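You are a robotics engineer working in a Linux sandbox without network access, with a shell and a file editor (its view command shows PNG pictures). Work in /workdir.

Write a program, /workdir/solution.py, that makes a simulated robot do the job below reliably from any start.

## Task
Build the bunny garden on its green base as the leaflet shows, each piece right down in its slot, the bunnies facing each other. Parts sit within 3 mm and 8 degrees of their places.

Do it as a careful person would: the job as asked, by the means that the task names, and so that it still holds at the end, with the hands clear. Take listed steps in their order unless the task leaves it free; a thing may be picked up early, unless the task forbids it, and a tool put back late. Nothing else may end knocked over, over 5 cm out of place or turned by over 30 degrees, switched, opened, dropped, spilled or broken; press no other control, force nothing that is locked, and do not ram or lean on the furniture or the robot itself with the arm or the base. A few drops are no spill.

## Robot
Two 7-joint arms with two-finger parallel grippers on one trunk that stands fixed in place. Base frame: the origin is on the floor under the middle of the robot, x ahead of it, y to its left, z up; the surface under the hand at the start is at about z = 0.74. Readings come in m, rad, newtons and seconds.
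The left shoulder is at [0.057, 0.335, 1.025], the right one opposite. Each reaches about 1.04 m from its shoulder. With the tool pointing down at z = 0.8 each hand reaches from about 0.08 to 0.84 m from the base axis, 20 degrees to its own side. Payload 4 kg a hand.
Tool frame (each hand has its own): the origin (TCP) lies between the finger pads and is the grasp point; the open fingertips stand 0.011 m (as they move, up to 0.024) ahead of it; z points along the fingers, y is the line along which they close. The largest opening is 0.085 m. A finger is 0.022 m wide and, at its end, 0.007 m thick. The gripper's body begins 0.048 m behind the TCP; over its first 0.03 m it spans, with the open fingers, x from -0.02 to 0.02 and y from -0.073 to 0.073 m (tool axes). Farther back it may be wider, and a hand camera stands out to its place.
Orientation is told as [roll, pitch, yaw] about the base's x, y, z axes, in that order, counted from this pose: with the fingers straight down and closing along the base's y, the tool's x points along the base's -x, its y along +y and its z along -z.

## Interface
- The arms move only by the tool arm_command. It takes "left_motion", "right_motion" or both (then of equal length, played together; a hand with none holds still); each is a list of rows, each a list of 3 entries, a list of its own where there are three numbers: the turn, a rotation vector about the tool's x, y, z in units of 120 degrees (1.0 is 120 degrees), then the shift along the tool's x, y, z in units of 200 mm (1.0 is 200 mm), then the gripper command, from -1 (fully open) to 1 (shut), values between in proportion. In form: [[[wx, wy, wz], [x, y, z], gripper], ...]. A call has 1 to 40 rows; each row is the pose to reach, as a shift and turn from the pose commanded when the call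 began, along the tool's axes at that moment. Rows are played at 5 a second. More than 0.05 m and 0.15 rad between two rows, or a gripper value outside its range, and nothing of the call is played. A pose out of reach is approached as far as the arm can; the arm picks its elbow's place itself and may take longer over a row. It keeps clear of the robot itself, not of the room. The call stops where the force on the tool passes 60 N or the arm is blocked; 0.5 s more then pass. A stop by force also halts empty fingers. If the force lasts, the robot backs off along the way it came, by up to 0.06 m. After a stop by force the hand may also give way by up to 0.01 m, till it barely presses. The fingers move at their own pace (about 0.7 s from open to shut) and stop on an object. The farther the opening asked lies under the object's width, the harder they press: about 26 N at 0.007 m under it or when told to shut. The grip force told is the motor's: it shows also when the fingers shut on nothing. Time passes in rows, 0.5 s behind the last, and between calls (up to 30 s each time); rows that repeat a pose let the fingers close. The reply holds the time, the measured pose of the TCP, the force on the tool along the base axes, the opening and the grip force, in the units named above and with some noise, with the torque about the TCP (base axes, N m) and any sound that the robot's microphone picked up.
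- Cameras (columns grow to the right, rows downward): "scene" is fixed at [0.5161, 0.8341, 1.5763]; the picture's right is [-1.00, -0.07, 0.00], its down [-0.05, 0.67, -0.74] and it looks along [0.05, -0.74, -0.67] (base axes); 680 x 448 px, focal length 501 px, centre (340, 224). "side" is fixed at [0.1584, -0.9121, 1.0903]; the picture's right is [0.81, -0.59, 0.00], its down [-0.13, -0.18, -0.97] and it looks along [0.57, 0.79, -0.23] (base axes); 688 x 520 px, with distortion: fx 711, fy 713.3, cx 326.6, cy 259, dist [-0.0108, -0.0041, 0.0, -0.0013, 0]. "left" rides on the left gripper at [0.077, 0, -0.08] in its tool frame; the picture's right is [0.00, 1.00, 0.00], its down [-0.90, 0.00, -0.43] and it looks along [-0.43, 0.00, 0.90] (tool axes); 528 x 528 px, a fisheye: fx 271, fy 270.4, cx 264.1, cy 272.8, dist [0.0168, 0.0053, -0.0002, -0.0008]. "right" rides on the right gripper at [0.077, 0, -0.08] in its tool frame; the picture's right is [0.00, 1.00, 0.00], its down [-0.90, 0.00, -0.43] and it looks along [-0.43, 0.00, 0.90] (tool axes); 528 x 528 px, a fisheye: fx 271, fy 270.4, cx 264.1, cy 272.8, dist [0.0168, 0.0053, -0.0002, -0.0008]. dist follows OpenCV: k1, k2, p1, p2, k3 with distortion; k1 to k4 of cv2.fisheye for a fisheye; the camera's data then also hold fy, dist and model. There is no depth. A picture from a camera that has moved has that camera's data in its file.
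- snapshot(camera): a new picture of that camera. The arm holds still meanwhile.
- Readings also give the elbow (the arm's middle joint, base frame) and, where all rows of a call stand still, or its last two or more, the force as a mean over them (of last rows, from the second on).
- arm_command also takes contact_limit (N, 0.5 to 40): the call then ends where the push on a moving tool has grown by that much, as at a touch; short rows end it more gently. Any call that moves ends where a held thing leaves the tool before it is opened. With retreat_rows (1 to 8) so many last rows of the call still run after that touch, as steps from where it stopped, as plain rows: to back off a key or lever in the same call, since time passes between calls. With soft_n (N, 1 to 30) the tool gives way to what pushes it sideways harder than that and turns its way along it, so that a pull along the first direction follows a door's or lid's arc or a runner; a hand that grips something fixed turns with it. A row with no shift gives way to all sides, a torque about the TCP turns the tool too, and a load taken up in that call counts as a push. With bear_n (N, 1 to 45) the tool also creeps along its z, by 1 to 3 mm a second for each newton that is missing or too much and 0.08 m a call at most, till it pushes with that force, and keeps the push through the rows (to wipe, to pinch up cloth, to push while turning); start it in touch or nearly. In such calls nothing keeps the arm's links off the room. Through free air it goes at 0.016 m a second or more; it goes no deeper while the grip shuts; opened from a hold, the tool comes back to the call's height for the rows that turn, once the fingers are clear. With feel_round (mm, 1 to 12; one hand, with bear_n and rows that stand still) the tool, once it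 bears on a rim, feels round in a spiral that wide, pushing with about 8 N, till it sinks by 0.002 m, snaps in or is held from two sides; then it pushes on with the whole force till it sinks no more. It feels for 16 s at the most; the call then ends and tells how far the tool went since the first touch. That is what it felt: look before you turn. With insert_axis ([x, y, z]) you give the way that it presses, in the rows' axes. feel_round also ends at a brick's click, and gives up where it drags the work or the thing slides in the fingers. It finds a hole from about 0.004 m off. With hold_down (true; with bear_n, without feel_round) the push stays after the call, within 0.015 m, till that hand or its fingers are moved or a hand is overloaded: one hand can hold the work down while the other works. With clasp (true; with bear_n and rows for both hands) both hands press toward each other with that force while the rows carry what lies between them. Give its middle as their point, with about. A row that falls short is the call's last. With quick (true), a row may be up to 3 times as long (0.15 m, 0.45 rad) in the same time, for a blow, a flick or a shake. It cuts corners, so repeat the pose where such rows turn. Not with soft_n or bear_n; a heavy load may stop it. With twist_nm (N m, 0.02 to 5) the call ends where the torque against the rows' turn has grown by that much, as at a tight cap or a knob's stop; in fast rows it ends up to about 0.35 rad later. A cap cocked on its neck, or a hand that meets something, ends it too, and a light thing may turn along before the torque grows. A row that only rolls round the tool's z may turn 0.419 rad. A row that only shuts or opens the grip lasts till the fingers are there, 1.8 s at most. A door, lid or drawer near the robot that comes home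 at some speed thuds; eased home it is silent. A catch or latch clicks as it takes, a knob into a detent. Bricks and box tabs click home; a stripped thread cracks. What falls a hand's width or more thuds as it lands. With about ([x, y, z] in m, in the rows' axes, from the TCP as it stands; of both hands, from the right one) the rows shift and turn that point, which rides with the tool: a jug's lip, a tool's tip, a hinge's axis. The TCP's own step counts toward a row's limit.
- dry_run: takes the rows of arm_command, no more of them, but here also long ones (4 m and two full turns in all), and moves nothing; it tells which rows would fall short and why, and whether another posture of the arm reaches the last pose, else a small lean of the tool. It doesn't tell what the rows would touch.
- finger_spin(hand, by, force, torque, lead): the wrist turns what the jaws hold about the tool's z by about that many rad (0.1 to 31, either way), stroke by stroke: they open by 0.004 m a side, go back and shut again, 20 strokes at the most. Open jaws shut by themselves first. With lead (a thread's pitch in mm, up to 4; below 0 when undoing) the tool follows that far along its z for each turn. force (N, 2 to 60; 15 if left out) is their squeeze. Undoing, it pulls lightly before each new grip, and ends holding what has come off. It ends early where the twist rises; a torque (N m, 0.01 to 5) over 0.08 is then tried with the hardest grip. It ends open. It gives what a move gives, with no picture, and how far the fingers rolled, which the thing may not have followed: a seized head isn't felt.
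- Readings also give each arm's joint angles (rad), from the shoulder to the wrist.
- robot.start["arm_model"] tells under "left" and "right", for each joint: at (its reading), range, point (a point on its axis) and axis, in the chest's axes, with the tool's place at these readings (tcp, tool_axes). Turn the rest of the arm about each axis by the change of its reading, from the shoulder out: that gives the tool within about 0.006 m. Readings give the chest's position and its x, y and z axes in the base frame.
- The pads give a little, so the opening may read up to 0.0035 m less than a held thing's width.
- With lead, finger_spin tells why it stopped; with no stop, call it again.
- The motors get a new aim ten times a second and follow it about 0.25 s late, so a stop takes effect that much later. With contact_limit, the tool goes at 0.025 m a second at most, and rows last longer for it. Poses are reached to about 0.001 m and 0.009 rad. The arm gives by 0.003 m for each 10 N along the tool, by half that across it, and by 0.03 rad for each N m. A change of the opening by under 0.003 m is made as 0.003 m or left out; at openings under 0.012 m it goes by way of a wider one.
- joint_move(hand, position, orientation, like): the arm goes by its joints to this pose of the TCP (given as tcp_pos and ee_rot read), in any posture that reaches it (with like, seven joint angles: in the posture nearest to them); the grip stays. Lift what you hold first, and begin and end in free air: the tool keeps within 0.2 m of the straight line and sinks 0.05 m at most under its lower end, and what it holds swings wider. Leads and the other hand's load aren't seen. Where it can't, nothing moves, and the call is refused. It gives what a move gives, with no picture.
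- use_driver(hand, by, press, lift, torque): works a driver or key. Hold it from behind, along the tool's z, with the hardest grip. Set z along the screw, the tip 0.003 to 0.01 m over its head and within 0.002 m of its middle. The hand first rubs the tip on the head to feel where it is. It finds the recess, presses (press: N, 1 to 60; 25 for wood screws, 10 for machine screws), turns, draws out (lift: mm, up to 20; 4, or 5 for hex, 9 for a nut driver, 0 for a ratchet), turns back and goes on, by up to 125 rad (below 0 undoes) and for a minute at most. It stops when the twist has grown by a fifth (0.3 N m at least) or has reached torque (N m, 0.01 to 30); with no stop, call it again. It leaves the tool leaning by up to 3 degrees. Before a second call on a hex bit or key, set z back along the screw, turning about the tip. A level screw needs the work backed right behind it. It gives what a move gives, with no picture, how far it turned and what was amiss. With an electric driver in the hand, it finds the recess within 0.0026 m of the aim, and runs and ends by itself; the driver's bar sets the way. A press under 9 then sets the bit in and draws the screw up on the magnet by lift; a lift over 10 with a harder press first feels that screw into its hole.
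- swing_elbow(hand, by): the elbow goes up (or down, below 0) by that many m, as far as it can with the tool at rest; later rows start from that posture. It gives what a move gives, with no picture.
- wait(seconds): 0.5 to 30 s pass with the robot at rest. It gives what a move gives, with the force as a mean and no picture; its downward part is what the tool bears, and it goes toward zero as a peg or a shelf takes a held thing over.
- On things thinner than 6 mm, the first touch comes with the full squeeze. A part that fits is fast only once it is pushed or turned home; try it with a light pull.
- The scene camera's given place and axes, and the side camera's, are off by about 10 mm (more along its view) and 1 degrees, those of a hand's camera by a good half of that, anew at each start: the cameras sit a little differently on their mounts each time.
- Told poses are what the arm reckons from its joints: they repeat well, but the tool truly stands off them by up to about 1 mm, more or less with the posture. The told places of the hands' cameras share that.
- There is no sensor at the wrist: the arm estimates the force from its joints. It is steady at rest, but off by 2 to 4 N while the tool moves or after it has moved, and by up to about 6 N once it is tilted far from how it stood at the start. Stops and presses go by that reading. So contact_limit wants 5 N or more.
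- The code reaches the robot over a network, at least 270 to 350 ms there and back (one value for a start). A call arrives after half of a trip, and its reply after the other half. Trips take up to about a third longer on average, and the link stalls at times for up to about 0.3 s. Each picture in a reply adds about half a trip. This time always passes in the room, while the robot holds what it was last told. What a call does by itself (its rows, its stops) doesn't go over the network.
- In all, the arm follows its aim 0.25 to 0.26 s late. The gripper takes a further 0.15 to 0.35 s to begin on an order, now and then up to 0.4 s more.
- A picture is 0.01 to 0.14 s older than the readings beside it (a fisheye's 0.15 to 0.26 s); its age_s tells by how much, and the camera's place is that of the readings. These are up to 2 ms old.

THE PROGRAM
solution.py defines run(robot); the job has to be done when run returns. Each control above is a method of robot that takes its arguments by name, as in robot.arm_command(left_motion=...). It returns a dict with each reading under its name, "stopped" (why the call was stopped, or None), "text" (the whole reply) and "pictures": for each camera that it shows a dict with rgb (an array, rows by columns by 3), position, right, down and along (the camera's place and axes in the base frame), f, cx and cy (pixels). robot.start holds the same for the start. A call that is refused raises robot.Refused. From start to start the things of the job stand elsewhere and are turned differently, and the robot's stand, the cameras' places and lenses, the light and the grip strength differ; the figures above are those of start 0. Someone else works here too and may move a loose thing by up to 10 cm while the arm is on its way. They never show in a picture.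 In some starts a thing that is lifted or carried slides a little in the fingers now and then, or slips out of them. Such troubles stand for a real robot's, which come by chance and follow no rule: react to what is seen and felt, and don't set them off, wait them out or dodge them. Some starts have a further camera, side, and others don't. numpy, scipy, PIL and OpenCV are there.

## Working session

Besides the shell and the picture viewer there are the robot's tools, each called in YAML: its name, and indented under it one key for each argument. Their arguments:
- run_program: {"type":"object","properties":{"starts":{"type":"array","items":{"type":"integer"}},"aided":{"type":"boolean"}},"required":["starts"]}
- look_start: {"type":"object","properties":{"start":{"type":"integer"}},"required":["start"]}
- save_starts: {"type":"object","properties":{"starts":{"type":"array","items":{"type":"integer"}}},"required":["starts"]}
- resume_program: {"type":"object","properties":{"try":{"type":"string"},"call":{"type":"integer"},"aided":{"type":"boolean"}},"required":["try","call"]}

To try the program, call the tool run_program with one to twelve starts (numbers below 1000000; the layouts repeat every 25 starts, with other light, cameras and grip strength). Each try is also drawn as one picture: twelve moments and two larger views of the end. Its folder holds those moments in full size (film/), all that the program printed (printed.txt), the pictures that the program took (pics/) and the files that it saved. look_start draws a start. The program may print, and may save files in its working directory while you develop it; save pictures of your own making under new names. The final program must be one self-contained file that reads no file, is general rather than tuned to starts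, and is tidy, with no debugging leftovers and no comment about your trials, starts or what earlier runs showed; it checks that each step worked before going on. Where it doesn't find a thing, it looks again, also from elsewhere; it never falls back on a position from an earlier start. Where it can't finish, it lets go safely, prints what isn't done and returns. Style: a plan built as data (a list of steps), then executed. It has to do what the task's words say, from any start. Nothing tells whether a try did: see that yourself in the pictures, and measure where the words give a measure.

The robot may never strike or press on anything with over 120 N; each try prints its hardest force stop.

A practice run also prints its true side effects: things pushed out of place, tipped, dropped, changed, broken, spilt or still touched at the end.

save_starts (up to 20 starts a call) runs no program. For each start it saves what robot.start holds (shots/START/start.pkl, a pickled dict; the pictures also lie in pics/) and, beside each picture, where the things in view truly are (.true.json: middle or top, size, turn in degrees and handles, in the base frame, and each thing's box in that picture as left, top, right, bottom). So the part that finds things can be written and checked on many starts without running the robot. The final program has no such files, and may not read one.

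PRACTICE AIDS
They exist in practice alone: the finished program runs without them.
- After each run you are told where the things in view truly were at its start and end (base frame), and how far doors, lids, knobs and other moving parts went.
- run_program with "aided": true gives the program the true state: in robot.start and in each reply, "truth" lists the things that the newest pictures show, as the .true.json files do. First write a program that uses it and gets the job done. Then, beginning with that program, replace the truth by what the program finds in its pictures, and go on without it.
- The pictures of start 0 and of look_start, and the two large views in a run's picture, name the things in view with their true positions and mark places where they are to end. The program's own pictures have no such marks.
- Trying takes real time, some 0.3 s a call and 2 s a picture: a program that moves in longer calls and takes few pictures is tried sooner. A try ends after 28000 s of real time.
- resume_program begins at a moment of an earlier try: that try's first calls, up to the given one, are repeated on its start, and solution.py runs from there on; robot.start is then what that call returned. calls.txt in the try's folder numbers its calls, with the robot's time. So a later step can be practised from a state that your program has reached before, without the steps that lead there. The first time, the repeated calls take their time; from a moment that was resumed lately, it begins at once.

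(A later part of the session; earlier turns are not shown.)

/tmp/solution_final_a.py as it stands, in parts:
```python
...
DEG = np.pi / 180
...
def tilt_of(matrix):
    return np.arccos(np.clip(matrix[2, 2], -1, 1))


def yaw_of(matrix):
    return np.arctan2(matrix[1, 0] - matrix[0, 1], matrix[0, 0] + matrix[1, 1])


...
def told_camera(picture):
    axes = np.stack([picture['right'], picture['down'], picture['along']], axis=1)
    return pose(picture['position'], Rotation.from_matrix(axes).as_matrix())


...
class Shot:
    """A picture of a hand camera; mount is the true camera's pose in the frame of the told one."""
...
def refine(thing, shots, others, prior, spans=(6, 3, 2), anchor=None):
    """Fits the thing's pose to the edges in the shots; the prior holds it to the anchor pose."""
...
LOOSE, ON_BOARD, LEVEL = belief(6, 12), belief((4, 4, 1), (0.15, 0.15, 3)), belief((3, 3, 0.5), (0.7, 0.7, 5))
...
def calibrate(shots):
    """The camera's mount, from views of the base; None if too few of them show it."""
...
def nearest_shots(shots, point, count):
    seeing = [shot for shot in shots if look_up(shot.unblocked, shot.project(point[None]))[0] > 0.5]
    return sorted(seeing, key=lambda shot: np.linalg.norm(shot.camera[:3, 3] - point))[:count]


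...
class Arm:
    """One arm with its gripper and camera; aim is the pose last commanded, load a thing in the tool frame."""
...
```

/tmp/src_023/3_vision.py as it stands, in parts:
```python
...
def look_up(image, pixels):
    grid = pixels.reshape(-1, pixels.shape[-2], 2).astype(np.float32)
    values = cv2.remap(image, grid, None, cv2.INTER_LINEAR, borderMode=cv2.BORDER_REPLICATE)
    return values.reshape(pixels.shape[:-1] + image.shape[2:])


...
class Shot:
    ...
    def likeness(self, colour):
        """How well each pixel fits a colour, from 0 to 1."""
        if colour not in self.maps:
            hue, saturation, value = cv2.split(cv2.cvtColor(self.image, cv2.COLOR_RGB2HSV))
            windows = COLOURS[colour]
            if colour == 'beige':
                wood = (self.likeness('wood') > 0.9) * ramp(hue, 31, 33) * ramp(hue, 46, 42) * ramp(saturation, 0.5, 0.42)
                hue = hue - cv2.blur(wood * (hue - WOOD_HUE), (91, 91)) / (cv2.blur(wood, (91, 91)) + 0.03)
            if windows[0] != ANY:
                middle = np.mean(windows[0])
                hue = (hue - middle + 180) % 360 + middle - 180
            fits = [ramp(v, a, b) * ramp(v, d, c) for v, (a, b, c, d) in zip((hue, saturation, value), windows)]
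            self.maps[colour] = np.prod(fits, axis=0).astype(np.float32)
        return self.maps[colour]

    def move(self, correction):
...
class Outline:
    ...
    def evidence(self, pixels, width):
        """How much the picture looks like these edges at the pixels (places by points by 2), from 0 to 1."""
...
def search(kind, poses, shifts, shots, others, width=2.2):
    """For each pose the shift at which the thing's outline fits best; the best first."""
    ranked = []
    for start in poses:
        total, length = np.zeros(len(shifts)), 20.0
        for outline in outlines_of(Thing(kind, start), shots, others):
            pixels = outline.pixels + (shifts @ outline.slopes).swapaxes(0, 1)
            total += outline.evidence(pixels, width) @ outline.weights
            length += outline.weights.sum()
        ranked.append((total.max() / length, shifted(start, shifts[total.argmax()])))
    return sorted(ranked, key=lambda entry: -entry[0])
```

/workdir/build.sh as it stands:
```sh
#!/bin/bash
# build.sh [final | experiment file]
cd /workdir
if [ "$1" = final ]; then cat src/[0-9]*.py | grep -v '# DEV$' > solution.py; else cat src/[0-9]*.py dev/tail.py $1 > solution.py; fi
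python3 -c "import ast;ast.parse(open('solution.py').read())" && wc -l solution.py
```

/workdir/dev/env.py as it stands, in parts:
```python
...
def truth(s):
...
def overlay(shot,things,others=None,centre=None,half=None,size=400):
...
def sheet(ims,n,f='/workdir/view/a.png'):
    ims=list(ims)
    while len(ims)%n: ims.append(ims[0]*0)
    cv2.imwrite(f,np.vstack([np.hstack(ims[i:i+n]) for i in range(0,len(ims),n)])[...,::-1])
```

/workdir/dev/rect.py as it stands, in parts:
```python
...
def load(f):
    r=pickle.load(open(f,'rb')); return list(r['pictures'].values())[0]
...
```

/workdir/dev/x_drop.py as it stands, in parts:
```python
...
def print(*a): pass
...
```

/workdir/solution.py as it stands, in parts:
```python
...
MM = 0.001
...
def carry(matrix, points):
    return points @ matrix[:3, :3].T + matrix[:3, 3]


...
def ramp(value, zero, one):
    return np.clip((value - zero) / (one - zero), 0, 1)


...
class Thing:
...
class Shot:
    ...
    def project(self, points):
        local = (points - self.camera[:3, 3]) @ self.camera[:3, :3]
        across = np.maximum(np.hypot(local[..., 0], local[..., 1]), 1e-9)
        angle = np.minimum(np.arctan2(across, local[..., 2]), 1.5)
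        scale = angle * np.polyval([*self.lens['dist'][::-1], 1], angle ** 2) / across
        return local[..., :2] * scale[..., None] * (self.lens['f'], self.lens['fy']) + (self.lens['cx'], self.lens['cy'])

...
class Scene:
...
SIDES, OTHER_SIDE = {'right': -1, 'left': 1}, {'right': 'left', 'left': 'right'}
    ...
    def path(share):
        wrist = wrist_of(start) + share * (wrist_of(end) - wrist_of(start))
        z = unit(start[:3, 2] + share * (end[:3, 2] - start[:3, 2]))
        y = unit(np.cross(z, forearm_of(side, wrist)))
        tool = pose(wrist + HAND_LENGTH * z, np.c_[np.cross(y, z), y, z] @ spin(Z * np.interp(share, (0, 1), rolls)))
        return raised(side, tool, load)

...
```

```bash
cd /workdir && grep -n "likeness\|unblocked\|stains(" src/*.py; sed -n 640,800p solution.py
```

```text
src/3_vision.py:90:    def likeness(self, colour):
src/3_vision.py:96:                wood = (self.likeness('wood') > 0.9) * ramp(hue, 31, 33) * ramp(hue, 46, 42) * ramp(saturation, 0.5, 0.42)
src/3_vision.py:121:    def stains(self, colour, things):
src/3_vision.py:123:        values = self.likeness(colour) * (1 - self.cover(things, (colour, *MISTAKEN_FOR.get(colour, ()), 'paper')))
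src/3_vision.py:126:            bare = values * self.unblocked * (1 - covered)
src/3_vision.py:129:            values *= 1 - 0.9 * self.likeness('wood')
src/3_vision.py:134:        return np.dstack([self.image, 0.2 * cv2.GaussianBlur(self.likeness('beige'), (0, 0), 0.8)])
src/3_vision.py:137:    def unblocked(self):
src/3_vision.py:179:            chosen, likeness = self.colours == colour, self.shot.likeness(colour)
src/3_vision.py:180:            inside = look_up(likeness, inner[:, chosen])
src/3_vision.py:182:                inside = np.maximum(inside, 0.6 * look_up(self.shot.likeness('wood'), inner[:, chosen]))
src/3_vision.py:183:            score[:, chosen] *= 1 - 0.85 * self.distinct[chosen] * look_up(likeness, outer[:, chosen])
src/4_scene.py:22:        seen = look_up(shot.unblocked, pixels)
src/4_scene.py:50:    values = [shot.likeness(MAIN_COLOUR[kind]) for shot in shots]
src/4_scene.py:157:    seeing = [shot for shot in shots if look_up(shot.unblocked, shot.project(point[None]))[0] > 0.5]
src/4_scene.py:163:    view = top_view(shots, TABLE_Z, [shot.likeness('table') for shot in shots])
src/4_scene.py:173:    values = [shot.stains(MAIN_COLOUR[kind], things) for shot in shots]
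src/4_scene.py:175:        values = [np.maximum(value, 0.5 * shot.stains('wood', things)) for shot, value in zip(shots, values)]
src/4_scene.py:202:        open_view = shot.unblocked * (1 - shot.cover([thing for thing in things if thing.kind not in FIXTURES]))
src/4_scene.py:203:        gains = [shot.unblocked * shot.stains(colour, things) - open_view * (1 - shot.likeness(colour)) for colour in colours]
GONE, FOUND, SURE, PLAIN = 0.2, 0.3, 0.5, 0.6


def cells_of(points):
    return tuple(np.clip(np.round((points[:, :2] - GRID[0, 0]) / CELL), 0, np.array(GRID.shape[:2]) - 1).astype(int).T)


def top_view(shots, height, values, doubt=0.2):
    """A value per pixel, averaged over the shots on a level plane; doubt lowers it where few of them see it."""
    points = np.dstack([GRID, np.full(GRID.shape[:2], height)])
    total = count = 0
    for shot, value in zip(shots, values):
        pixels = shot.project(points)
        seen = look_up(shot.unblocked, pixels)
        total, count = total + seen * look_up(value, pixels), count + seen
    return total / (count + doubt)


def peaks(scores, count, spacing):
    """The cells of the highest scores that lie apart from each other."""
    rows, columns = np.nonzero((scores == ndimage.maximum_filter(scores, int(spacing / CELL))) & (scores > 0))
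    order = np.argsort(-scores[rows, columns])[:count]
    return list(zip(rows[order], columns[order]))


def match_oblong(view, inner, outer, yaws, count):
    """Places and yaws at which the view is high in an inner rectangle and low in the rest of an outer one."""
    cells = np.stack(np.meshgrid(*[np.arange(-62, 63) * CELL / MM] * 2, indexing='ij'), axis=-1)
    scores = []
    for yaw in yaws:
        local = cells @ spin(Z * yaw)[:2, :2]
        within, around = (np.all(np.abs(local - box[:2]) < np.array(box[2:]) / 2, axis=-1) for box in (inner, outer))
        around &= ~within
        kernel = within / within.sum() - around / around.sum()
        scores.append(cv2.filter2D(view, -1, kernel, borderType=cv2.BORDER_CONSTANT))
    best = np.argmax(scores, axis=0)
    return [flat_pose(*GRID[cell], TABLE_Z, yaws[best[cell]]) for cell in peaks(np.max(scores, axis=0), count, 0.15)]


def rough_places(kind, shots, count):
    """Poses at which the colours in the shots suggest a board or the leaflet."""
    values = [shot.likeness(MAIN_COLOUR[kind]) for shot in shots]
    if kind == 'leaflet':
        view = top_view(shots, TABLE_Z, values)
        return match_oblong(view, (8, 0, 16, 420), (0, 0, 32, 470), np.arange(-40, 41, 2) * DEG, count)
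    corners = SHAPES[kind].solids[0].corners
    size = np.ptp(corners, axis=0)[:2] / MM
    view = top_view(shots, TABLE_Z + corners[:, 2].max(), values)
    return match_oblong(view, (0, 0, *size), (0, 0, *size + 24), np.arange(0, 180, 3) * DEG, count)


def fit_fixture(kind, starts, shots, others):
    """Fits of a board or of the leaflet from these starts, the best first."""
    ranked = search(kind, starts, shift_grid(10, 0, 2.5), shots, others, width=3)
    fits = [refine(Thing(kind, start), shots, others, ON_BOARD, spans=(8, 4, 2)) for _, start in ranked]
    return sorted(fits, key=lambda fit: -fit.merit)


def both_ways(poses):
    return [start @ way for start in poses for way in (np.eye(4), HALF_TURN)]


def calibrate(shots):
    """The camera's mount, from views of the base; None if too few of them show it."""
    ways = both_ways(rough_places('base', shots, 1))
    if not ways:
        return None
    guesses = [[search('base', [way], shift_grid(21, 18, 3), [shot], [], width=2.5)[0] for shot in shots] for way in ways]
    best = np.argmax([sum(score for score, _ in row) for row in guesses])
    mount, level, starts = np.eye(4), ways[best], [start for _, start in guesses[best]]
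    posture = np.linalg.inv(belief(0.35, 0.08))

    def as_pose(values):
        return pose(values[:3], spin(values[3:]))

    for attempt in range(3):
        views = []
        for shot, start in zip(shots, starts):
            shot.camera = shot.told @ mount
            fit = refine(Thing('base', start), [shot], [], belief(10, 2), spans=(6, 4, 2, 2) if attempt < 2 else (2, 2))
            if fit.support > 0.4 and fit.length > 700:
                weight = np.linalg.cholesky(np.linalg.inv(np.linalg.inv(fit.information) + posture)).T
                views.append((shot.told, inverse(shot.camera) @ fit.pose, weight))
        if len(views) < 3:
            return None

        def misfit(values):
            seat = level @ as_pose(values[6:])
            parts = [values[:3] / (8 * MM), values[3:6] / DEG, [(seat[2, 3] - TABLE_Z) / (0.3 * MM)], seat[:2, 2] / (0.1 * DEG)]
            for told, seen, weight in views:
                placed = told @ as_pose(values[:6]) @ seen
                parts.append(weight @ np.r_[placed[:3, 3] - seat[:3, 3], spin_of(placed[:3, :3] @ seat[:3, :3].T)])
            return np.concatenate(parts)

        values = least_squares(misfit, np.zeros(12), x_scale=MM, loss='soft_l1', f_scale=2).x
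        mount, level = as_pose(values[:6]), level @ as_pose(values[6:])
        starts = [level] * len(shots)
    for shot in shots:
        shot.camera = shot.told @ mount
    return mount


def error_from(seat_pose, piece):
    """How far a piece is off a seat, and by what angle, taking its symmetry into account."""
    relative = inverse(seat_pose) @ piece.pose
    yaw = yaw_of(relative)
    like = yaw if piece.kind in ROUND else 0 if piece.kind in BUNNIES else np.pi * round(yaw / np.pi)
    return apart(flat_pose(0, 0, 0, like), relative)


def resting_turns(kind):
    """Ways in which a piece may stand or lie, and for each the yaws that look different."""
    half, full = np.arange(0, 180, 15), np.arange(0, 360, 20)
    if kind in ROUND:
        ways = [(Z * 0, [0]), (Y * 90, full)]
    elif kind in BUNNIES:
        ways = [(axis, full) for axis in (Z * 0, X * 103, X * -103, X * 70, X * -70, Y * 100, Y * -95)]
    elif kind == 'roof':
        ways = [(Z * 0, half), (X * 90, full), (Y * 132, full)]
    else:
        ways = [(Z * 0, half), (X * 90, full), (X * 70, full)]
    return [spin(Z * yaw * DEG) @ spin(axis * DEG) for axis, yaws in ways for yaw in yaws]


def support_height(points, things, rim=MM):
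    """The height of the table or the board under each point; a board's rim doesn't count."""
    heights = np.full(len(points), TABLE_Z)
    for thing in things:
        if thing.kind in BOARDS:
            local = carry(inverse(thing.pose), points)
            for solid in thing.shape.solids:
                over = solid.outside(np.c_[local[:, :2], np.full(len(local), solid.middle[2])]) < -rim
                top = points[:, 2] - local[:, 2] + solid.corners[:, 2].max()
                heights[over] = np.maximum(heights, top)[over]
    return heights


def over_base(point, things):
    return support_height(point[None], [thing for thing in things if thing.kind == 'base'])[0] > TABLE_Z


def depth_in_support(kind, place, things, rim=MM):
    """How far a piece at this pose would be sunk into what is under it."""
    points = carry(place, SHAPES[kind].cloud)
    return (support_height(points, things, rim) - points[:, 2]).max()


def nearest_shots(shots, point, count):
    seeing = [shot for shot in shots if look_up(shot.unblocked, shot.project(point[None]))[0] > 0.5]
    return sorted(seeing, key=lambda shot: np.linalg.norm(shot.camera[:3, 3] - point))[:count]


def table_area(shots):
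    """How far inside the table's outline each cell lies."""
    view = top_view(shots, TABLE_Z, [shot.likeness('table') for shot in shots])
    patches, count = ndimage.label(ndimage.binary_opening(view > 0.6, np.ones((7, 7))))
    sizes = ndimage.sum(patches > 0, patches, range(count + 1))
    cells = np.argwhere(sizes[patches] >= 0.2 * sizes.max())[:, ::-1].astype(np.int32)
    area = cv2.fillConvexPoly(np.zeros(view.shape, np.uint8), cv2.convexHull(cells), 1)
    return ndimage.distance_transform_edt(np.pad(area, 1))[1:-1, 1:-1] * CELL
```

```bash
cd /workdir && (TAG=a python /tmp/rs.py 028_start108 028_start109 028_start103 028_start106 | grep things) && cp -r src /tmp/src_a && python - <<'E'
p='src/3_vision.py'; s=open(p).read()
def sub(a,b):
    global s
    assert s.count(a)==1,a
    s=s.replace(a,b)
sub('''    def likeness(self, colour):
        """How well each pixel fits a colour, from 0 to 1."""''','''    def likeness(self, colour, pixels=None):
        """How well these pixels, or else all, fit a colour, from 0 to 1."""''')
sub('''            self.maps[colour] = np.prod(fits, axis=0).astype(np.float32)
        return self.maps[colour]
''','''            self.maps[colour] = np.rint(255 * np.prod(fits, axis=0)).astype(np.uint8)
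        return (self.maps[colour] if pixels is None else look_up(self.maps[colour], pixels)) / np.float32(255)
''')
sub('''            chosen, likeness = self.colours == colour, self.shot.likeness(colour)
            inside = look_up(likeness, inner[:, chosen])
''','''            chosen = self.colours == colour
            inside = self.shot.likeness(colour, inner[:, chosen])
''')
sub("look_up(self.shot.likeness('wood'), inner[:, chosen])","self.shot.likeness('wood', inner[:, chosen])")
sub("look_up(likeness, outer[:, chosen])","self.shot.likeness(colour, outer[:, chosen])")
sub('''    ranked = []
    for start in poses:''','''    ranked, batches = [], np.array_split(shifts, len(shifts) // 400 + 1)
    for start in poses:''')
sub('''            pixels = outline.pixels + (shifts @ outline.slopes).swapaxes(0, 1)
            total += outline.evidence(pixels, width) @ outline.weights
''','''            places = (outline.pixels + (batch @ outline.slopes).swapaxes(0, 1) for batch in batches)
            total += np.hstack([outline.evidence(pixels, width) @ outline.weights for pixels in places])
''')
open(p,'w').write(s)
E
./build.sh final && TAG=b python /tmp/rs.py 028_start107 028_start108 028_start109 028_start103 028_start106 | grep "things\|calib" && python - <<'E'
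import pickle
from solution import *
for r in (107,108,109,103,106):
    a,b=[pickle.load(open(f'/tmp/things_028_start{r}_{t}.pkl','rb')) for t in 'ab']
    print(r,len(a),len(b),max((round(min(np.linalg.norm(Thing(k,p).middle-Thing(k2,q).middle) for k2,q in b if k2==k)/MM,2),k) for k,p in a))
E
```

```text
028_start108 20 things; lacking {} 31 s peak 492 MB
028_start109 20 things; lacking {} 22 s peak 492 MB
028_start103 20 things; lacking {} 24 s peak 492 MB
028_start106 20 things; lacking {} 23 s peak 492 MB
2545 solution.py
after calib 239
028_start107 20 things; lacking {} 22 s peak 301 MB
after calib 301
028_start108 20 things; lacking {} 29 s peak 317 MB
after calib 317
028_start109 20 things; lacking {} 21 s peak 317 MB
after calib 317
028_start103 20 things; lacking {} 23 s peak 317 MB
after calib 317
028_start106 20 things; lacking {} 22 s peak 317 MB
107 20 20 (np.float64(0.26), 'door')
108 20 20 (np.float64(7.41), 'beige bunny')
109 20 20 (np.float64(0.1), 'roof')
103 20 20 (np.float64(0.57), 'roof')
106 20 20 (np.float64(0.83), 'roof')
```

```bash
cd /workdir && python - <<'E'
exec(open('dev/env.py').read())
for t in 'ab':
    for k,p in pickle.load(open(f'/tmp/things_028_start108_{t}.pkl','rb')):
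        if k=='beige bunny': print(t,Thing(k,p).middle,yaw_of(p)/DEG,tilt_of(p)/DEG)
for t in truth(8):
    if t.kind=='beige bunny': print('true',t.middle,yaw_of(t.pose)/DEG,t.tilt)
st=pickle.load(open('/workdir/shots/0/start.pkl','rb'))
class R: start=st
shots=[]
arm=Arm(R,'right')
for f in sorted(glob.glob('/workdir/runs/028_start108/pics/*_right.png'))[1:8]:
    p=json.load(open(f[:-3]+'json')); p['rgb']=cv2.imread(f)[...,::-1].copy()
    shots.append(Shot(p,told_camera(p)@arm.tool_in_camera,0.085,np.eye(4)))
calibrate(shots)
ims=[]
for t in 'ab':
    th=[Thing(k,p) for k,p in pickle.load(open(f'/tmp/things_028_start108_{t}.pkl','rb'))]
    b,=[x for x in th if x.kind=='beige bunny']
    if t=='a': ns=nearest_shots(shots,b.middle,4); c=b.middle
    f=refine(b,ns,th,LEVEL,spans=(2,)); print(t,f.support,f.length)
    ims+=[overlay(s,[b],th,c,0.05,300) for s in ns]
sheet(ims,4,'/workdir/view/beige108.png')
E
```

```text
a [ 0.701 -0.235  0.769] 140.5227503382675 11.751222438772015
b [ 0.704 -0.237  0.775] -43.994950822183526 0.03893167424108368
true [ 0.704 -0.237  0.775] -43.99999999999999 0
a 0.3849424230832897 271.60311333360664
b 0.3462774625104284 372.6226488700629
```

View /workdir/view/beige108.png

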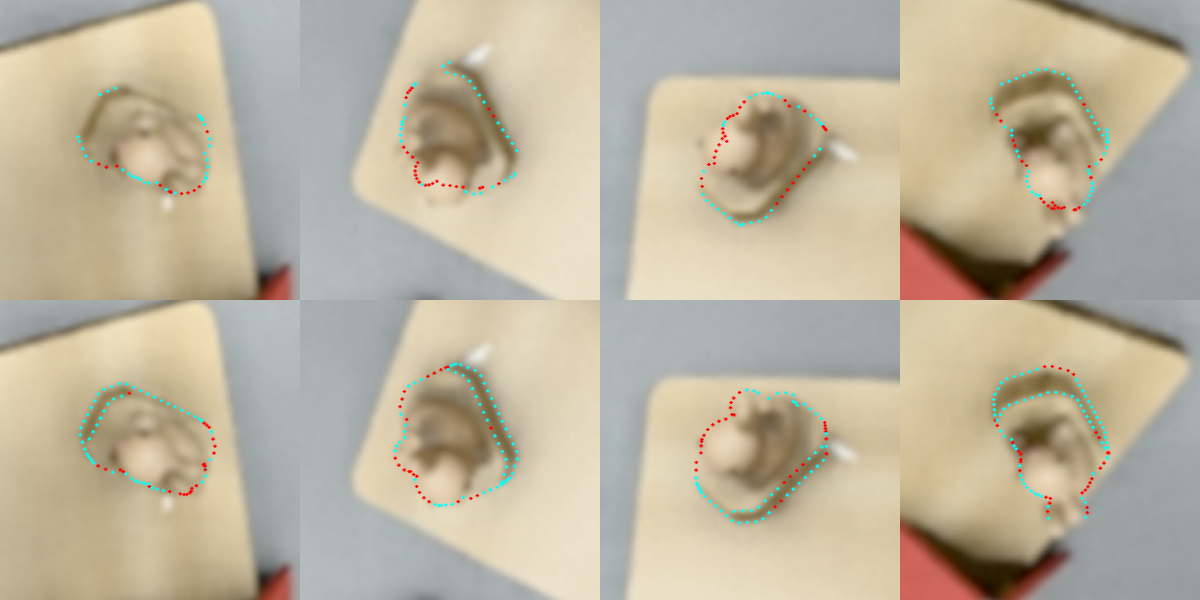

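```bash
cd /workdir && cat > dev/plain.py <<'E'
exec(open('/workdir/dev/env.py').read())
class _R: start=pickle.load(open('/workdir/shots/0/start.pkl','rb'))
def survey_shots(run,sides=SIDES):
    shots=[]
    for side in sides:
        arm=Arm(_R,side); own=[]; cache=f'/tmp/mount_{run}_{side}.pkl'
        m=pickle.load(open(cache,'rb')) if os.path.exists(cache) else None
        for f in sorted(glob.glob(f'/workdir/runs/{run}/pics/*_{side}.png'),key=lambda f:int(os.path.basename(f).split('_')[0]))[1:8]:
            p=json.load(open(f[:-3]+'json')); p['rgb']=cv2.imread(f)[...,::-1].copy()
            own.append(Shot(p,told_camera(p)@arm.tool_in_camera,0.085,np.eye(4) if m is None else m))
        if m is None: pickle.dump(calibrate(own),open(cache,'wb'))
        shots+=own
    return shots
E
python - <<'E'
exec(open('dev/plain.py').read())
shots=survey_shots('028_start108',['right'])
th=[Thing(k,p) for k,p in pickle.load(open(f'/tmp/things_028_start108_b.pkl','rb'))]
b,=[x for x in th if x.kind=='beige bunny']; ns=nearest_shots(shots,b.middle,4)
ims=[]
for what in ('beige','hue','sat'):
  for s in ns:
    h=cv2.cvtColor(s.image,cv2.COLOR_RGB2HSV)
    v=s.likeness('beige') if what=='beige' else ramp(h[...,0],20,50) if what=='hue' else h[...,1]
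    keep=s.lens['rgb']; s.lens['rgb']=cv2.applyColorMap((255*v).astype(np.uint8),cv2.COLORMAP_JET)[...,::-1]
    ims.append(overlay(s,[],th,b.middle,0.05,300)); s.lens['rgb']=keep
    if what=='hue':
        print(look_up(h,s.project(carry(b.pose,np.array([(-9.9,0,32.8),(1,0,22),(0,30,0),(0,-30,0)])*MM))))
sheet(ims,4,'/workdir/view/beige108b.png')
E
sed -n 800,1010p solution.py
```

```text
[[30.283  0.293  1.463]
 [30.721  0.337  1.284]
 [35.163  0.357  1.402]
 [35.037  0.366  1.137]]
[[30.069  0.29   1.573]
 [31.399  0.409  0.917]
 [33.44   0.305  1.493]
 [33.95   0.255  1.492]]
[[30.088  0.279  1.6  ]
 [30.833  0.487  0.831]
 [34.642  0.326  1.476]
 [34.334  0.307  1.466]]
[[31.608  0.314  1.408]
 [32.76   0.369  1.095]
 [35.366  0.382  1.335]
 [35.349  0.373  1.285]]


def colour_spots(kind, shots, things, area, count):
    """Points at which the shots agree on the piece's colour, and that no known thing accounts for."""
    values = [shot.stains(MAIN_COLOUR[kind], things) for shot in shots]
    if kind in BUNNIES:
        values = [np.maximum(value, 0.5 * shot.stains('wood', things)) for shot, value in zip(shots, values)]
    heights = TABLE_Z + np.array([6, 18, 30, 42, 54]) * MM
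    blur = 1.2 if kind in ROUND + BUNNIES else 3 if kind == 'fence' else 4
    views = [ndimage.gaussian_filter(top_view(shots, height, values, 0.8), blur) for height in heights]
    scores = np.max(views, axis=0)
    scores = (scores - 0.7 * ndimage.uniform_filter(scores, int(20 + 10 * blur))) * (area > 0)
    return [np.r_[GRID[cell], heights[np.argmax(views, axis=0)[cell]]]
            for cell in peaks(scores, count, 0.04) if scores[cell] > 0.1]


@lru_cache(maxsize=None)
def aspects(kind):
    """Points on a piece about its middle, their colours, and how fully each shows from each of the directions."""
    shape = SHAPES[kind]
    points = np.random.default_rng(0).choice(shape.cloud, 200, replace=False)
    solids = [shape.solids[index] for index in np.argmin([solid.outside(points) for solid in shape.solids], axis=0)]
    normals = np.array([solid.planes[np.argmax(solid.planes @ np.r_[point, 1]), :3] for solid, point in zip(solids, points)])
    shown = [(cast(way, points, [Thing(kind, np.eye(4))])[0] < MM) * np.maximum(normals @ way, 0) for way in DIRECTIONS]
    return np.float32(points - shape.middle), [solid.colour for solid in solids], np.float32(shown)


def likely_poses(kind, spot, shots, things, count):
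    """Poses of any turn, unlike each other, at which a piece near a spot best accounts for the colours in the shots."""
    (points, colours, shown), random = aspects(kind), np.random.default_rng(0)
    (colours, layers), step, size = np.unique(colours, return_inverse=True), SHAPES[kind].radius / 16, 55
    cells, views = spot + step * (np.indices([size] * 3).transpose(1, 2, 3, 0) - size // 2), []
    for shot in shots:
        open_view = shot.unblocked * (1 - shot.cover([thing for thing in things if thing.kind not in FIXTURES]))
        gains = [shot.unblocked * shot.stains(colour, things) - open_view * (1 - shot.likeness(colour)) for colour in colours]
        views.append((shot.camera[:3, 3] - spot, np.ravel([look_up(gain, shot.project(cells)) for gain in gains])))
    turns, middles = Rotation.random(400, random).as_matrix(), random.normal(0, 4 * step, (400, 3))
    scores = np.full(len(turns), -np.inf)
    for spread in np.geomspace(1, 0.1, 100):
        new_turns = spin(random.normal(0, 0.35 * spread, middles.shape)) @ turns
        new_middles = middles + random.normal(0, 3 * spread * step, middles.shape)
        places = np.clip((points @ new_turns.swapaxes(1, 2) + new_middles[:, None]) / step + size / 2, 0, size - 1)
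        index = places.astype(np.int32) @ np.int32([size ** 2, size, 1]) + layers * size ** 3
        new_scores = sum(dot(gain[index], shown[np.argmax(way @ new_turns @ DIRECTIONS.T, axis=1)]) for way, gain in views)
        better = new_scores > scores
        turns[better], middles[better], scores[better] = new_turns[better], new_middles[better], new_scores[better]
    chosen = []
    for index in np.argsort(-scores):
        place = pose(spot + middles[index] - turns[index] @ SHAPES[kind].middle, turns[index])
        if len(chosen) < count and all(error_from(other, Thing(kind, place))[1] > 15 * DEG for other in chosen):
            chosen.append(place)
    return chosen


def best_fit(kind, starts, shots, others):
    """The best fit of a piece from these starts; one that rests level counts for more, one that is sunk in for less."""
    rated = []
    for start in starts:
        fit = refine(Thing(kind, start), shots, others, LOOSE, spans=(5, 3, 2))
        holed = kind in ('carrot', *FLAT) or over_base(fit.pose[:3, 3], others)
        sunk = depth_in_support(kind, fit.pose, others, 5 * MM) - SLOT_DEPTH * holed
        fit.support *= 1 - ramp(sunk, 4 * MM, 10 * MM)
        rated.append((fit.merit * (1 - 0.5 * ramp(sunk, 1.5 * MM, 5 * MM)), fit))
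        up = np.sign(fit.pose[2, 1]) * fit.pose[:3, 1] if kind in FLAT else fit.pose[:3, 2]
        if up[2] > np.cos((8 if kind in FLAT else 12) * DEG) and kind != 'roof':
            level = turned(fit.pose, turn_between(up, Z), Thing(kind, fit.pose).middle if kind in FLAT else fit.pose[:3, 3])
            rise = depth_in_support(kind, level, others)
            rise -= HOLE_DEPTH * (kind == 'carrot' and rise > HOLE_DEPTH / 2)
            fit = refine(Thing(kind, shifted(level, rise * Z)), shots, others, LEVEL, spans=(4, 3, 2))
            rated.append((fit.merit * 1.1, fit))
    return max(rated, key=lambda entry: entry[0])[1]


def fit_piece(kind, spot, thorough, shots, things):
    """The best fit of a piece whose colour was seen at a spot; a thorough search counts on its lying anyhow."""
    shots, shape = nearest_shots(shots, spot, 4), SHAPES[kind]
    others = [thing for thing in things if np.linalg.norm(thing.middle - spot) < thing.shape.radius + 0.1]
    heart = shape.cloud[shape.solids[0].outside(shape.cloud) < MM].mean(0) if kind in ROUND + BUNNIES else shape.middle
    starts = [pose(spot - rotation @ heart, rotation) for rotation in resting_turns(kind)]
    starts = [shifted(start, depth_in_support(kind, start, others) * Z) for start in starts]
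    shifts = shift_grid(9 if kind in ROUND + BUNNIES else 21, 6, 3) - (0, 0, 3 * MM)
    fit = best_fit(kind, [start for _, start in search(kind, starts, shifts, shots[:3], others)[:6]], shots, others)
    for flipping in (False, True):
        if fit.support < PLAIN and thorough and shots:
            middle = carry(fit.pose, shape.middle)
            starts = ([turned(fit.pose, np.pi * axis, middle) for axis in fit.pose[:3, :3].T] if flipping
                      else likely_poses(kind, spot, shots, things, 16))
            ranked = search(kind, starts, shift_grid(8, 8, 2) if flipping else shift_grid(4, 4, 2), shots, others)
            starts = [refine(Thing(kind, start), shots, others, LOOSE, spans=(8, 6)).pose for _, start in ranked[:6]]
            fit = best_fit(kind, [fit.pose, *starts], shots, others)
    return fit


def find_pieces(kind, count, shots, things, area, slots, mirages):
    """Up to so many more pieces of a kind, loose or caught in one of the slots; a weak fit doesn't count at a mirage."""
    fits, found = [], []
    searches = [partial(fit_piece, kind, spot, rank <= count)
                for rank, spot in enumerate(colour_spots(kind, shots, things, area, count + (8 if kind == 'fence' else 3)))]
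    for look_for in searches + [partial(fit_caught, Thing(kind, slot), 45) for slot in slots]:
        if sum(fit.support > SURE and fit.length > 100 for fit in fits) < count or kind in FLAT:
            fits.append(look_for(shots, things))
    for fit in sorted(fits, key=lambda fit: -fit.merit):
        piece = Thing(kind, fit.pose)
        rivals = things + found + (mirages if fit.support < SURE else [])
        if fit.support > FOUND + 0.1 * (kind in FLAT) and fit.length > 100 and not any(overlap(piece, other) for other in rivals):
            found += [piece] if area[cells_of(piece.middle[None])][0] > CELL and not is_phantom(piece, shots, things) else []
    return found[:count]


def is_phantom(piece, shots, things):
    """Whether what looks like a bunny's plinth is the dark floor of an empty pocket."""
    if piece.kind not in BUNNIES or tilt_of(piece.pose) > 25 * DEG or not over_base(piece.pose[:3, 3], things):
        return False
    rings = np.array([carry(piece.pose, np.insert(oblong(0, 0, 44 + more, 28 + more, 6), 2, 11, axis=1) * MM)
                      for more in (-6, 12)])
    lights = [look_up(shot.image, shot.project(rings)).max(-1) for shot in nearest_shots(shots, piece.middle, 4) or shots]
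    return np.mean([inner < 0.7 * outer for inner, outer in lights]) > 0.5


def overlap(piece, other):
    """Whether a piece would take up much the same room as another thing."""
    if other.kind in FIXTURES or np.linalg.norm(piece.middle - other.middle) > piece.shape.radius + other.shape.radius:
        return False
    points = carry(inverse(other.pose) @ piece.pose, piece.shape.cloud)
    distances = np.min([solid.outside(points) for solid in other.shape.solids], axis=0)
    return np.mean(distances < MM) > 0.25 or np.mean(distances < -1.5 * MM) > 0.04


def fit_in_slot(piece, shots, others):
    """Fits a piece whose foot is in a slot, where it may lean or stand too high."""
    turn = (2, 3, 2) if piece.kind == 'roof' else (4, 2, 1.5) if piece.kind in FLAT else (3, 3, 3)
    prior = belief((0.8, 0.8, 1.5), turn, piece.pose[:3, :3], piece.pose[:3, 3] - piece.middle)
    return refine(piece, shots, others, prior, spans=(5, 3, 2))


def fit_caught(piece, along, shots, things):
    """Fits a piece that is caught askew or too high in a slot, and up to so many millimetres along it."""
    shots, (x, y, z) = nearest_shots(shots, piece.middle, 4), piece.pose[:3, :3].T
    others = [thing for thing in things if np.linalg.norm(thing.middle - piece.middle) < thing.shape.radius + 0.1]
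    leans, pitches = ((-10, 0, 10), range(-15, 16, 5)) if piece.kind in FLAT else ((-12, -6, 0, 6, 12),) * 2
    starts = [turned(piece.pose, (lean * x + pitch * y) * DEG, piece.pose[:3, 3] + 5 * MM * z)
              for lean, pitch in product(leans, pitches)]
    shifts = np.array([a * x + b * z for a, b in product(range(-along, along + 1, 3), range(2, 11, 2))]) * MM
    fits = [refine(Thing(piece.kind, start), shots, others, belief(2, 4), spans=(4, 3, 2))
            for _, start in search(piece.kind, starts, shifts, shots[:3], others)[:2]]
    return max(fits, key=lambda fit: fit.merit)


def fit_placed(piece, shots, others):
    """Fits a piece that should be right down in its slot, but may not be; of a slight offset, most is put down to noise."""
    firm = fit_in_slot(piece, shots, others)
    caught = fit_caught(piece, 3, shots, others) if firm.support < 0.7 and firm.length > 100 else firm
    if np.all(np.array(apart(firm.pose, piece.pose)) < (2 * MM, 4.5 * DEG)):
        firm.pose = blend(piece.pose, firm.pose, 0.35)
    return caught if caught.merit > firm.merit + 0.08 else firm


def fit_in_hand(load, shots, things):
    """Fits a piece that the first shot's hand holds; it can only have slid along the pads and turned between them."""
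    tool, others = shots[0].tool, things + [shots[0].hand]
    held, tcp, (x, y, z) = Thing(load.kind, tool @ load.pose), tool[:3, 3], tool[:3, :3].T
    stiff, frame = 1.5 if load.kind in ROUND else 0.7, (tool[:3, :3], tcp - held.middle)
    firm = refine(held, shots, others, belief((1, 0.5, 1), (stiff, 1.5, stiff), *frame), spans=(4, 3, 2))
    if firm.support > 0.7 or firm.length < 100:
        return firm
    shifts = np.array([(a - 9 * x[2]) * x + (b - 9 * z[2]) * z for a, b in product(np.arange(-18, 18.1, 1.5), repeat=2)]) * MM
    starts = [turned(held.pose, y * angle * DEG, tcp) for angle in range(-40, 41, 4)]
    fits = [refine(Thing(load.kind, start), shots, others, belief((2.5, 0.5, 2.5), (stiff, 4, stiff), *frame), spans=(4, 3, 2))
            for _, start in search(load.kind, starts, shifts, shots, others)[:3]]

    def rating(fit):
        distance, angle = apart(inverse(fit.pose) @ tool, inverse(held.pose) @ tool)
        return fit.merit - 0.1 / len(shots) * (fit is not firm) - 0.005 * distance / MM - 0.003 * angle / DEG

    return max([firm] + [fit for fit in fits if fit.support > FOUND], key=rating)


COUNTS = {kind: 4 if kind in ('fence', 'carrot') else 1 for kind in SHAPES}


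class Scene:
    """What is known of the things on the table.

    Seats are the kinds and poses of the places on the base, mirages are pieces that were seen where the fingers found nothing.
    """

    def __init__(self, seats):
        self.seats, self.things, self.mirages, self.area, self.held = seats, [], [], None, None

    def all(self, *kinds):
        return [thing for thing in self.things if thing.kind in kinds]

    def one(self, kind):
        return next(iter(self.all(kind)), None)

    @property
    def pieces(self):
        return [thing for thing in self.things if thing.kind not in FIXTURES]

    def without(self, piece):
        return [thing for thing in self.things if thing is not piece]

    def lacking(self, kind):
        return COUNTS[kind] - len(self.all(kind)) - (kind == self.held)

    def slots(self):
        boards = [(board, RACK_SLOTS if board.kind == 'rack' else self.seats) for board in self.all('rack', 'base')]
        return [(kind, board.pose @ slot) for board, slots in boards for kind, slot in slots]

    def slot_under(self, piece, within=4 * MM):
        """The slot in which a piece stands, turned the way the piece is."""
```

View /workdir/view/beige108b.png

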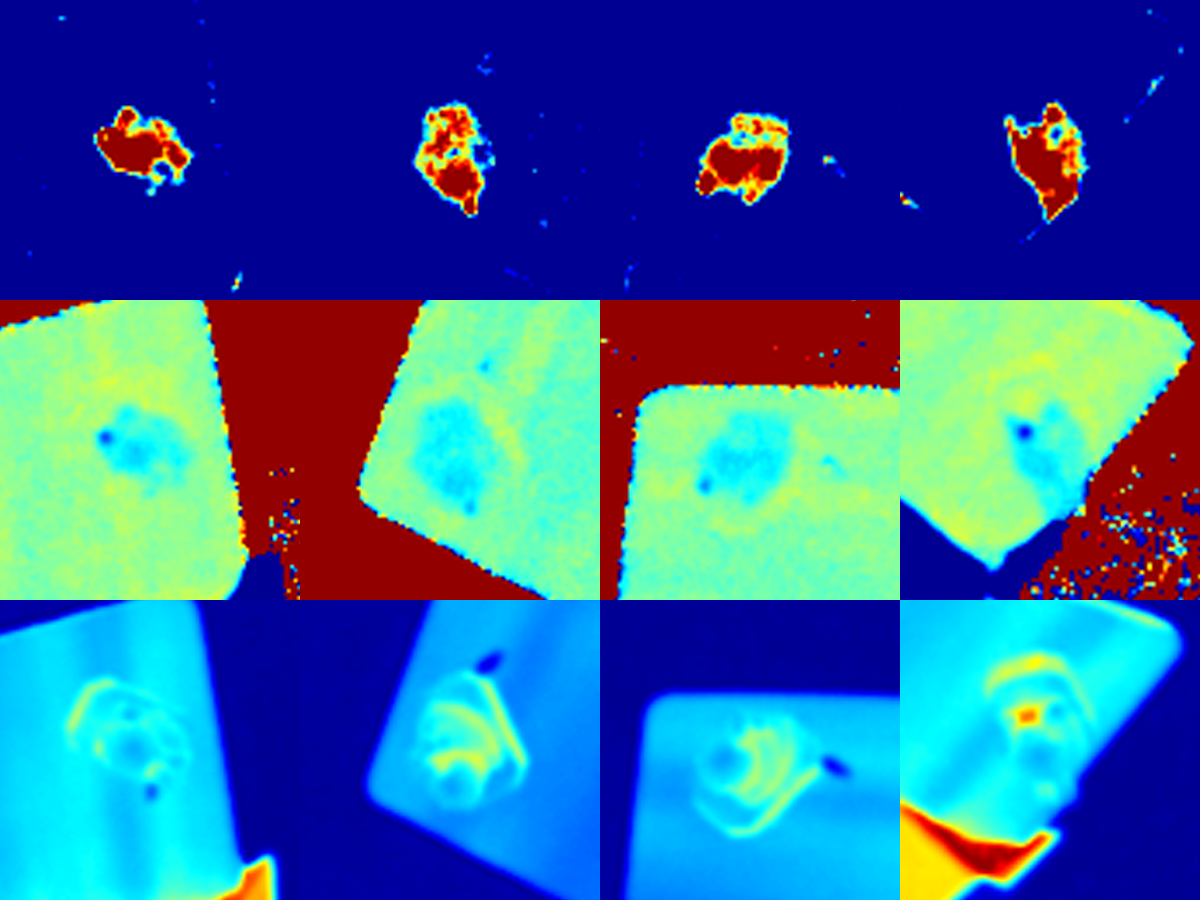

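```bash
cd /workdir && sed -n 1010,1175p solution.py
```

```text
        """The slot in which a piece stands, turned the way the piece is."""
        for kind, slot in sorted(self.slots(), key=lambda entry: entry[0] != piece.kind):
            if (kind == piece.kind or kind in FLAT and piece.kind in FLAT) and apart(slot, piece.pose)[0] < within:
                return slot @ flat_pose(0, 0, 0, np.pi * round(yaw_of(inverse(slot) @ piece.pose) / np.pi))
        return None

    def dismiss(self, piece):
        if piece in self.pieces:
            self.things.remove(piece)
            self.mirages.append(piece)

    def move_board(self, board, place):
        """Moves a board together with what is on it."""
        for piece in self.pieces:
            if support_height(piece.pose[None, :3, 3], [board])[0] > TABLE_Z:
                piece.pose = place @ inverse(board.pose) @ piece.pose
        board.pose = place

    def align(self, board, shots, hiders):
        """Refits a board, and sets each shot right by it; tells whether the shots show it."""
        others, level = self.things + hiders, flat_pose(*board.pose[:2, 3], TABLE_Z, yaw_of(board.pose))
        fit = refine(board, shots, others, belief((3, 3, 0.3), (0.1, 0.1, 1.5)), spans=(7, 4), anchor=level)
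        if fit.support < GONE:
            return False
        self.move_board(board, fit.pose)
        for shot in shots:
            fit = refine(board, [shot], others, belief(0.8, 0.15, pivot=shot.camera[:3, 3] - board.middle), spans=(4, 2))
            shot.move(board.pose @ inverse(fit.pose))
        return True

    def doubted(self, shot, hiders):
        """The things that a shot should show clearly, but doesn't."""
        near = [thing for thing in self.things
                if 0.12 < np.linalg.norm(thing.middle - shot.camera[:3, 3]) < 0.32 and thing.kind != 'leaflet']
        fits = [refine(thing, [shot], self.things + hiders, belief(1.2, 0.5 if thing.kind in FIXTURES else 3), spans=(4, 2))
                for thing in near]
        return [thing for thing, fit in zip(near, fits) if fit.support < GONE and fit.length > 3500 * thing.shape.radius]

    def update(self, shots):
        """Refits what the shots show, forgets what is gone, and looks for all that is lacking."""
        if self.area is None:
            self.area = table_area(shots)
        for board in self.all(*BOARDS):
            fit = fit_fixture(board.kind, [board.pose], shots, self.without(board))[0]
            if fit.length > 1500 and fit.support < FOUND:
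                self.things.remove(board)
            elif fit.length > 1500 and np.any(np.array(apart(fit.pose, board.pose)) > (1.5 * MM, DEG)):
                self.move_board(board, fit.pose)
        self.find_fixtures(shots)
        for piece in self.pieces:
            self.refit(piece, nearest_shots(shots, piece.middle, 4))
        self.fill_slots(shots)
        for kind in sorted(MAIN_COLOUR, key=lambda kind: -SHAPES[kind].radius):
            if kind not in FIXTURES and self.lacking(kind) > 0:
                slots = [slot for owner, slot in self.slots() if kind in FLAT and owner in (kind, 'fence')
                         and all(apart(slot, piece.pose)[0] > 4 * MM for piece in self.pieces)]
                self.things += find_pieces(kind, self.lacking(kind), shots, self.things, self.area, slots, self.mirages)

    def refit(self, piece, shots):
        others, slot = self.without(piece), self.slot_under(piece)
        if len(shots) < 2 or all(np.linalg.norm(shot.camera[:3, 3] - piece.middle) > 0.36 for shot in shots):
            return
        fit = best_fit(piece.kind, [piece.pose], shots, others)
        if slot is not None:
            slotted = fit_placed(Thing(piece.kind, slot), shots, others)
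            fit = slotted if slotted.support > 0.8 * fit.support else fit
            strayed = apart(slot, piece.pose)[0] < apart(slot, fit.pose)[0] < 4.5 * MM
            if strayed and fit.support > FOUND and piece.kind not in BUNNIES:
                fit.pose[:3, 3] = (fit.pose + piece.pose)[:3, 3] / 2
        if fit.length > 5000 * piece.shape.radius:
            piece.pose = fit.pose
            if fit.support < FOUND or is_phantom(piece, shots, others):
                self.things.remove(piece)

    def find_fixtures(self, shots):
        for kind in ('base', 'leaflet', 'rack', 'tray'):
            if self.lacking(kind):
                starts = [start for start in rough_places(kind, shots, 3)
                          if all(apart(start, thing.pose)[0] > 0.12 for thing in self.all(*FIXTURES))]
                fits = fit_fixture(kind, both_ways(starts) if kind in ('base', 'rack') else starts, shots, self.things)
                found = [Thing(kind, fit.pose) for fit in fits if fit.support > FOUND and fit.length > 1000]
                if kind == 'rack' and any(self.lacking(flat) for flat in FLAT):
                    found.sort(key=lambda rack: -self.filling(rack, shots))
                self.things += found[:1]

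    def filling(self, rack, shots):
        pieces = [Thing(kind, rack.pose @ slot) for kind, slot in RACK_SLOTS]
        return sum(refine(piece, nearest_shots(shots, piece.middle, 3), [rack, *pieces], belief(1, 2), spans=(3,)).support
                   for piece in pieces)

    def fill_slots(self, shots):
        guesses = [Thing(kind, slot) for kind, slot in self.slots() if self.lacking(kind)]
        guesses = [guess for guess in guesses if not is_phantom(guess, shots, self.things)
                   and all(np.linalg.norm(guess.middle - piece.middle) > 12 * MM for piece in self.all(guess.kind))]
        for hiding in (guesses, []):
            for guess in guesses:
                if self.lacking(guess.kind) and guess not in self.things:
                    fit = fit_in_slot(guess, nearest_shots(shots, guess.middle, 4), self.things + hiding)
                    if FOUND < fit.support < SURE and guess.kind in FLAT and not hiding:
                        caught = fit_caught(guess, 45, shots, self.things)
                        loose = fit_piece(guess.kind, guess.middle, True, shots, self.things)
                        fit = max(fit, caught, loose, key=lambda option: option.merit + 0.1 * (option is fit))
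                    if fit.support > (SURE if hiding else FOUND) and fit.length > 5000 * guess.shape.radius:
                        guess.pose = fit.pose
                        self.things.append(guess)


# ---------------------------------------------------------------- reach

SIDES, OTHER_SIDE = {'right': -1, 'left': 1}, {'right': 'left', 'left': 'right'}
SHOULDER = np.array([0.06, 0.33, 1.0248])
UPPER_ARM, FOREARM, HAND_LENGTH, REACH = 0.4208, 0.3143, 0.3095, 0.729
TRAVEL_Z, CARRY_CLEARANCE = TABLE_Z + 0.14, 0.025


def shoulder_of(side):
    return SHOULDER * (1, SIDES[side], 1)


def wrist_of(tool):
    return tool[..., :3, 3] - HAND_LENGTH * tool[..., :3, 2]


def reach_of(side, tool):
    return np.linalg.norm(wrist_of(tool) - shoulder_of(side), axis=-1)


def forearm_of(side, wrist):
    """The way the forearm points, with the elbow high and a little outward."""
    line = wrist - shoulder_of(side)
    length = np.clip(np.linalg.norm(line, axis=-1, keepdims=True), 0.15, REACH)
    along = (UPPER_ARM ** 2 - FOREARM ** 2 + length ** 2) / (2 * length)
    way = unit(line)
    up = unit(Z - way * way[..., 2:])
    elbow = along * way + np.sqrt(UPPER_ARM ** 2 - along ** 2) * (0.94 * up + 0.34 * SIDES[side] * np.cross(up, way))
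    return unit(line - elbow)


def wrist_angles(side, tool):
    """The wrist's bend and its roll, which is 0 with the camera on the outer side."""
    forearm = forearm_of(side, wrist_of(tool))
    x, y, z = (dot(forearm, tool[..., :3, k]) for k in range(3))
    return np.arccos(np.clip(z, -1, 1)), np.arctan2(-y, x)


def strain(side, tool):
    """The cost of holding the tool at a pose; endless where the arm can't."""
    reach, (bend, roll) = reach_of(side, tool), wrist_angles(side, tool)
    fine = (reach < REACH) & (reach > 0.33) & (bend > 0.45) & (bend < 1.95) & (np.abs(roll) < 2.55) & (tool[..., 2, 2] < -0.2)
    cost = 1.5 * ramp(reach, 0.69, REACH) ** 2 + 1.5 * ramp(np.abs(roll), 1.5, 2.55) ** 2 + 1.5 * ramp(bend, 0.9, 0.45) ** 2
    return np.where(fine, cost + ramp(bend, 1.7, 1.95), np.inf)


def within_reach(side, tool, reach=REACH):
    """The pose, leaned about the TCP as far as the arm needs."""
    for _ in range(3):
        excess = reach_of(side, tool) - reach
        if excess > 0:
            axis = np.cross(unit(wrist_of(tool) - shoulder_of(side)), tool[:3, 2])
            tool = turned(tool, -axis * excess / HAND_LENGTH / (axis @ axis), tool[:3, 3])
    return tool


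def leaning_tool(position, heading, lean, roll=0.0):
    """A tool that points down, leaned toward a heading; with no roll the camera is on that side."""
    return pose(position, spin(Z * heading) @ spin(-Y * lean) @ np.diag([1.0, -1, -1]) @ spin(Z * roll))
```

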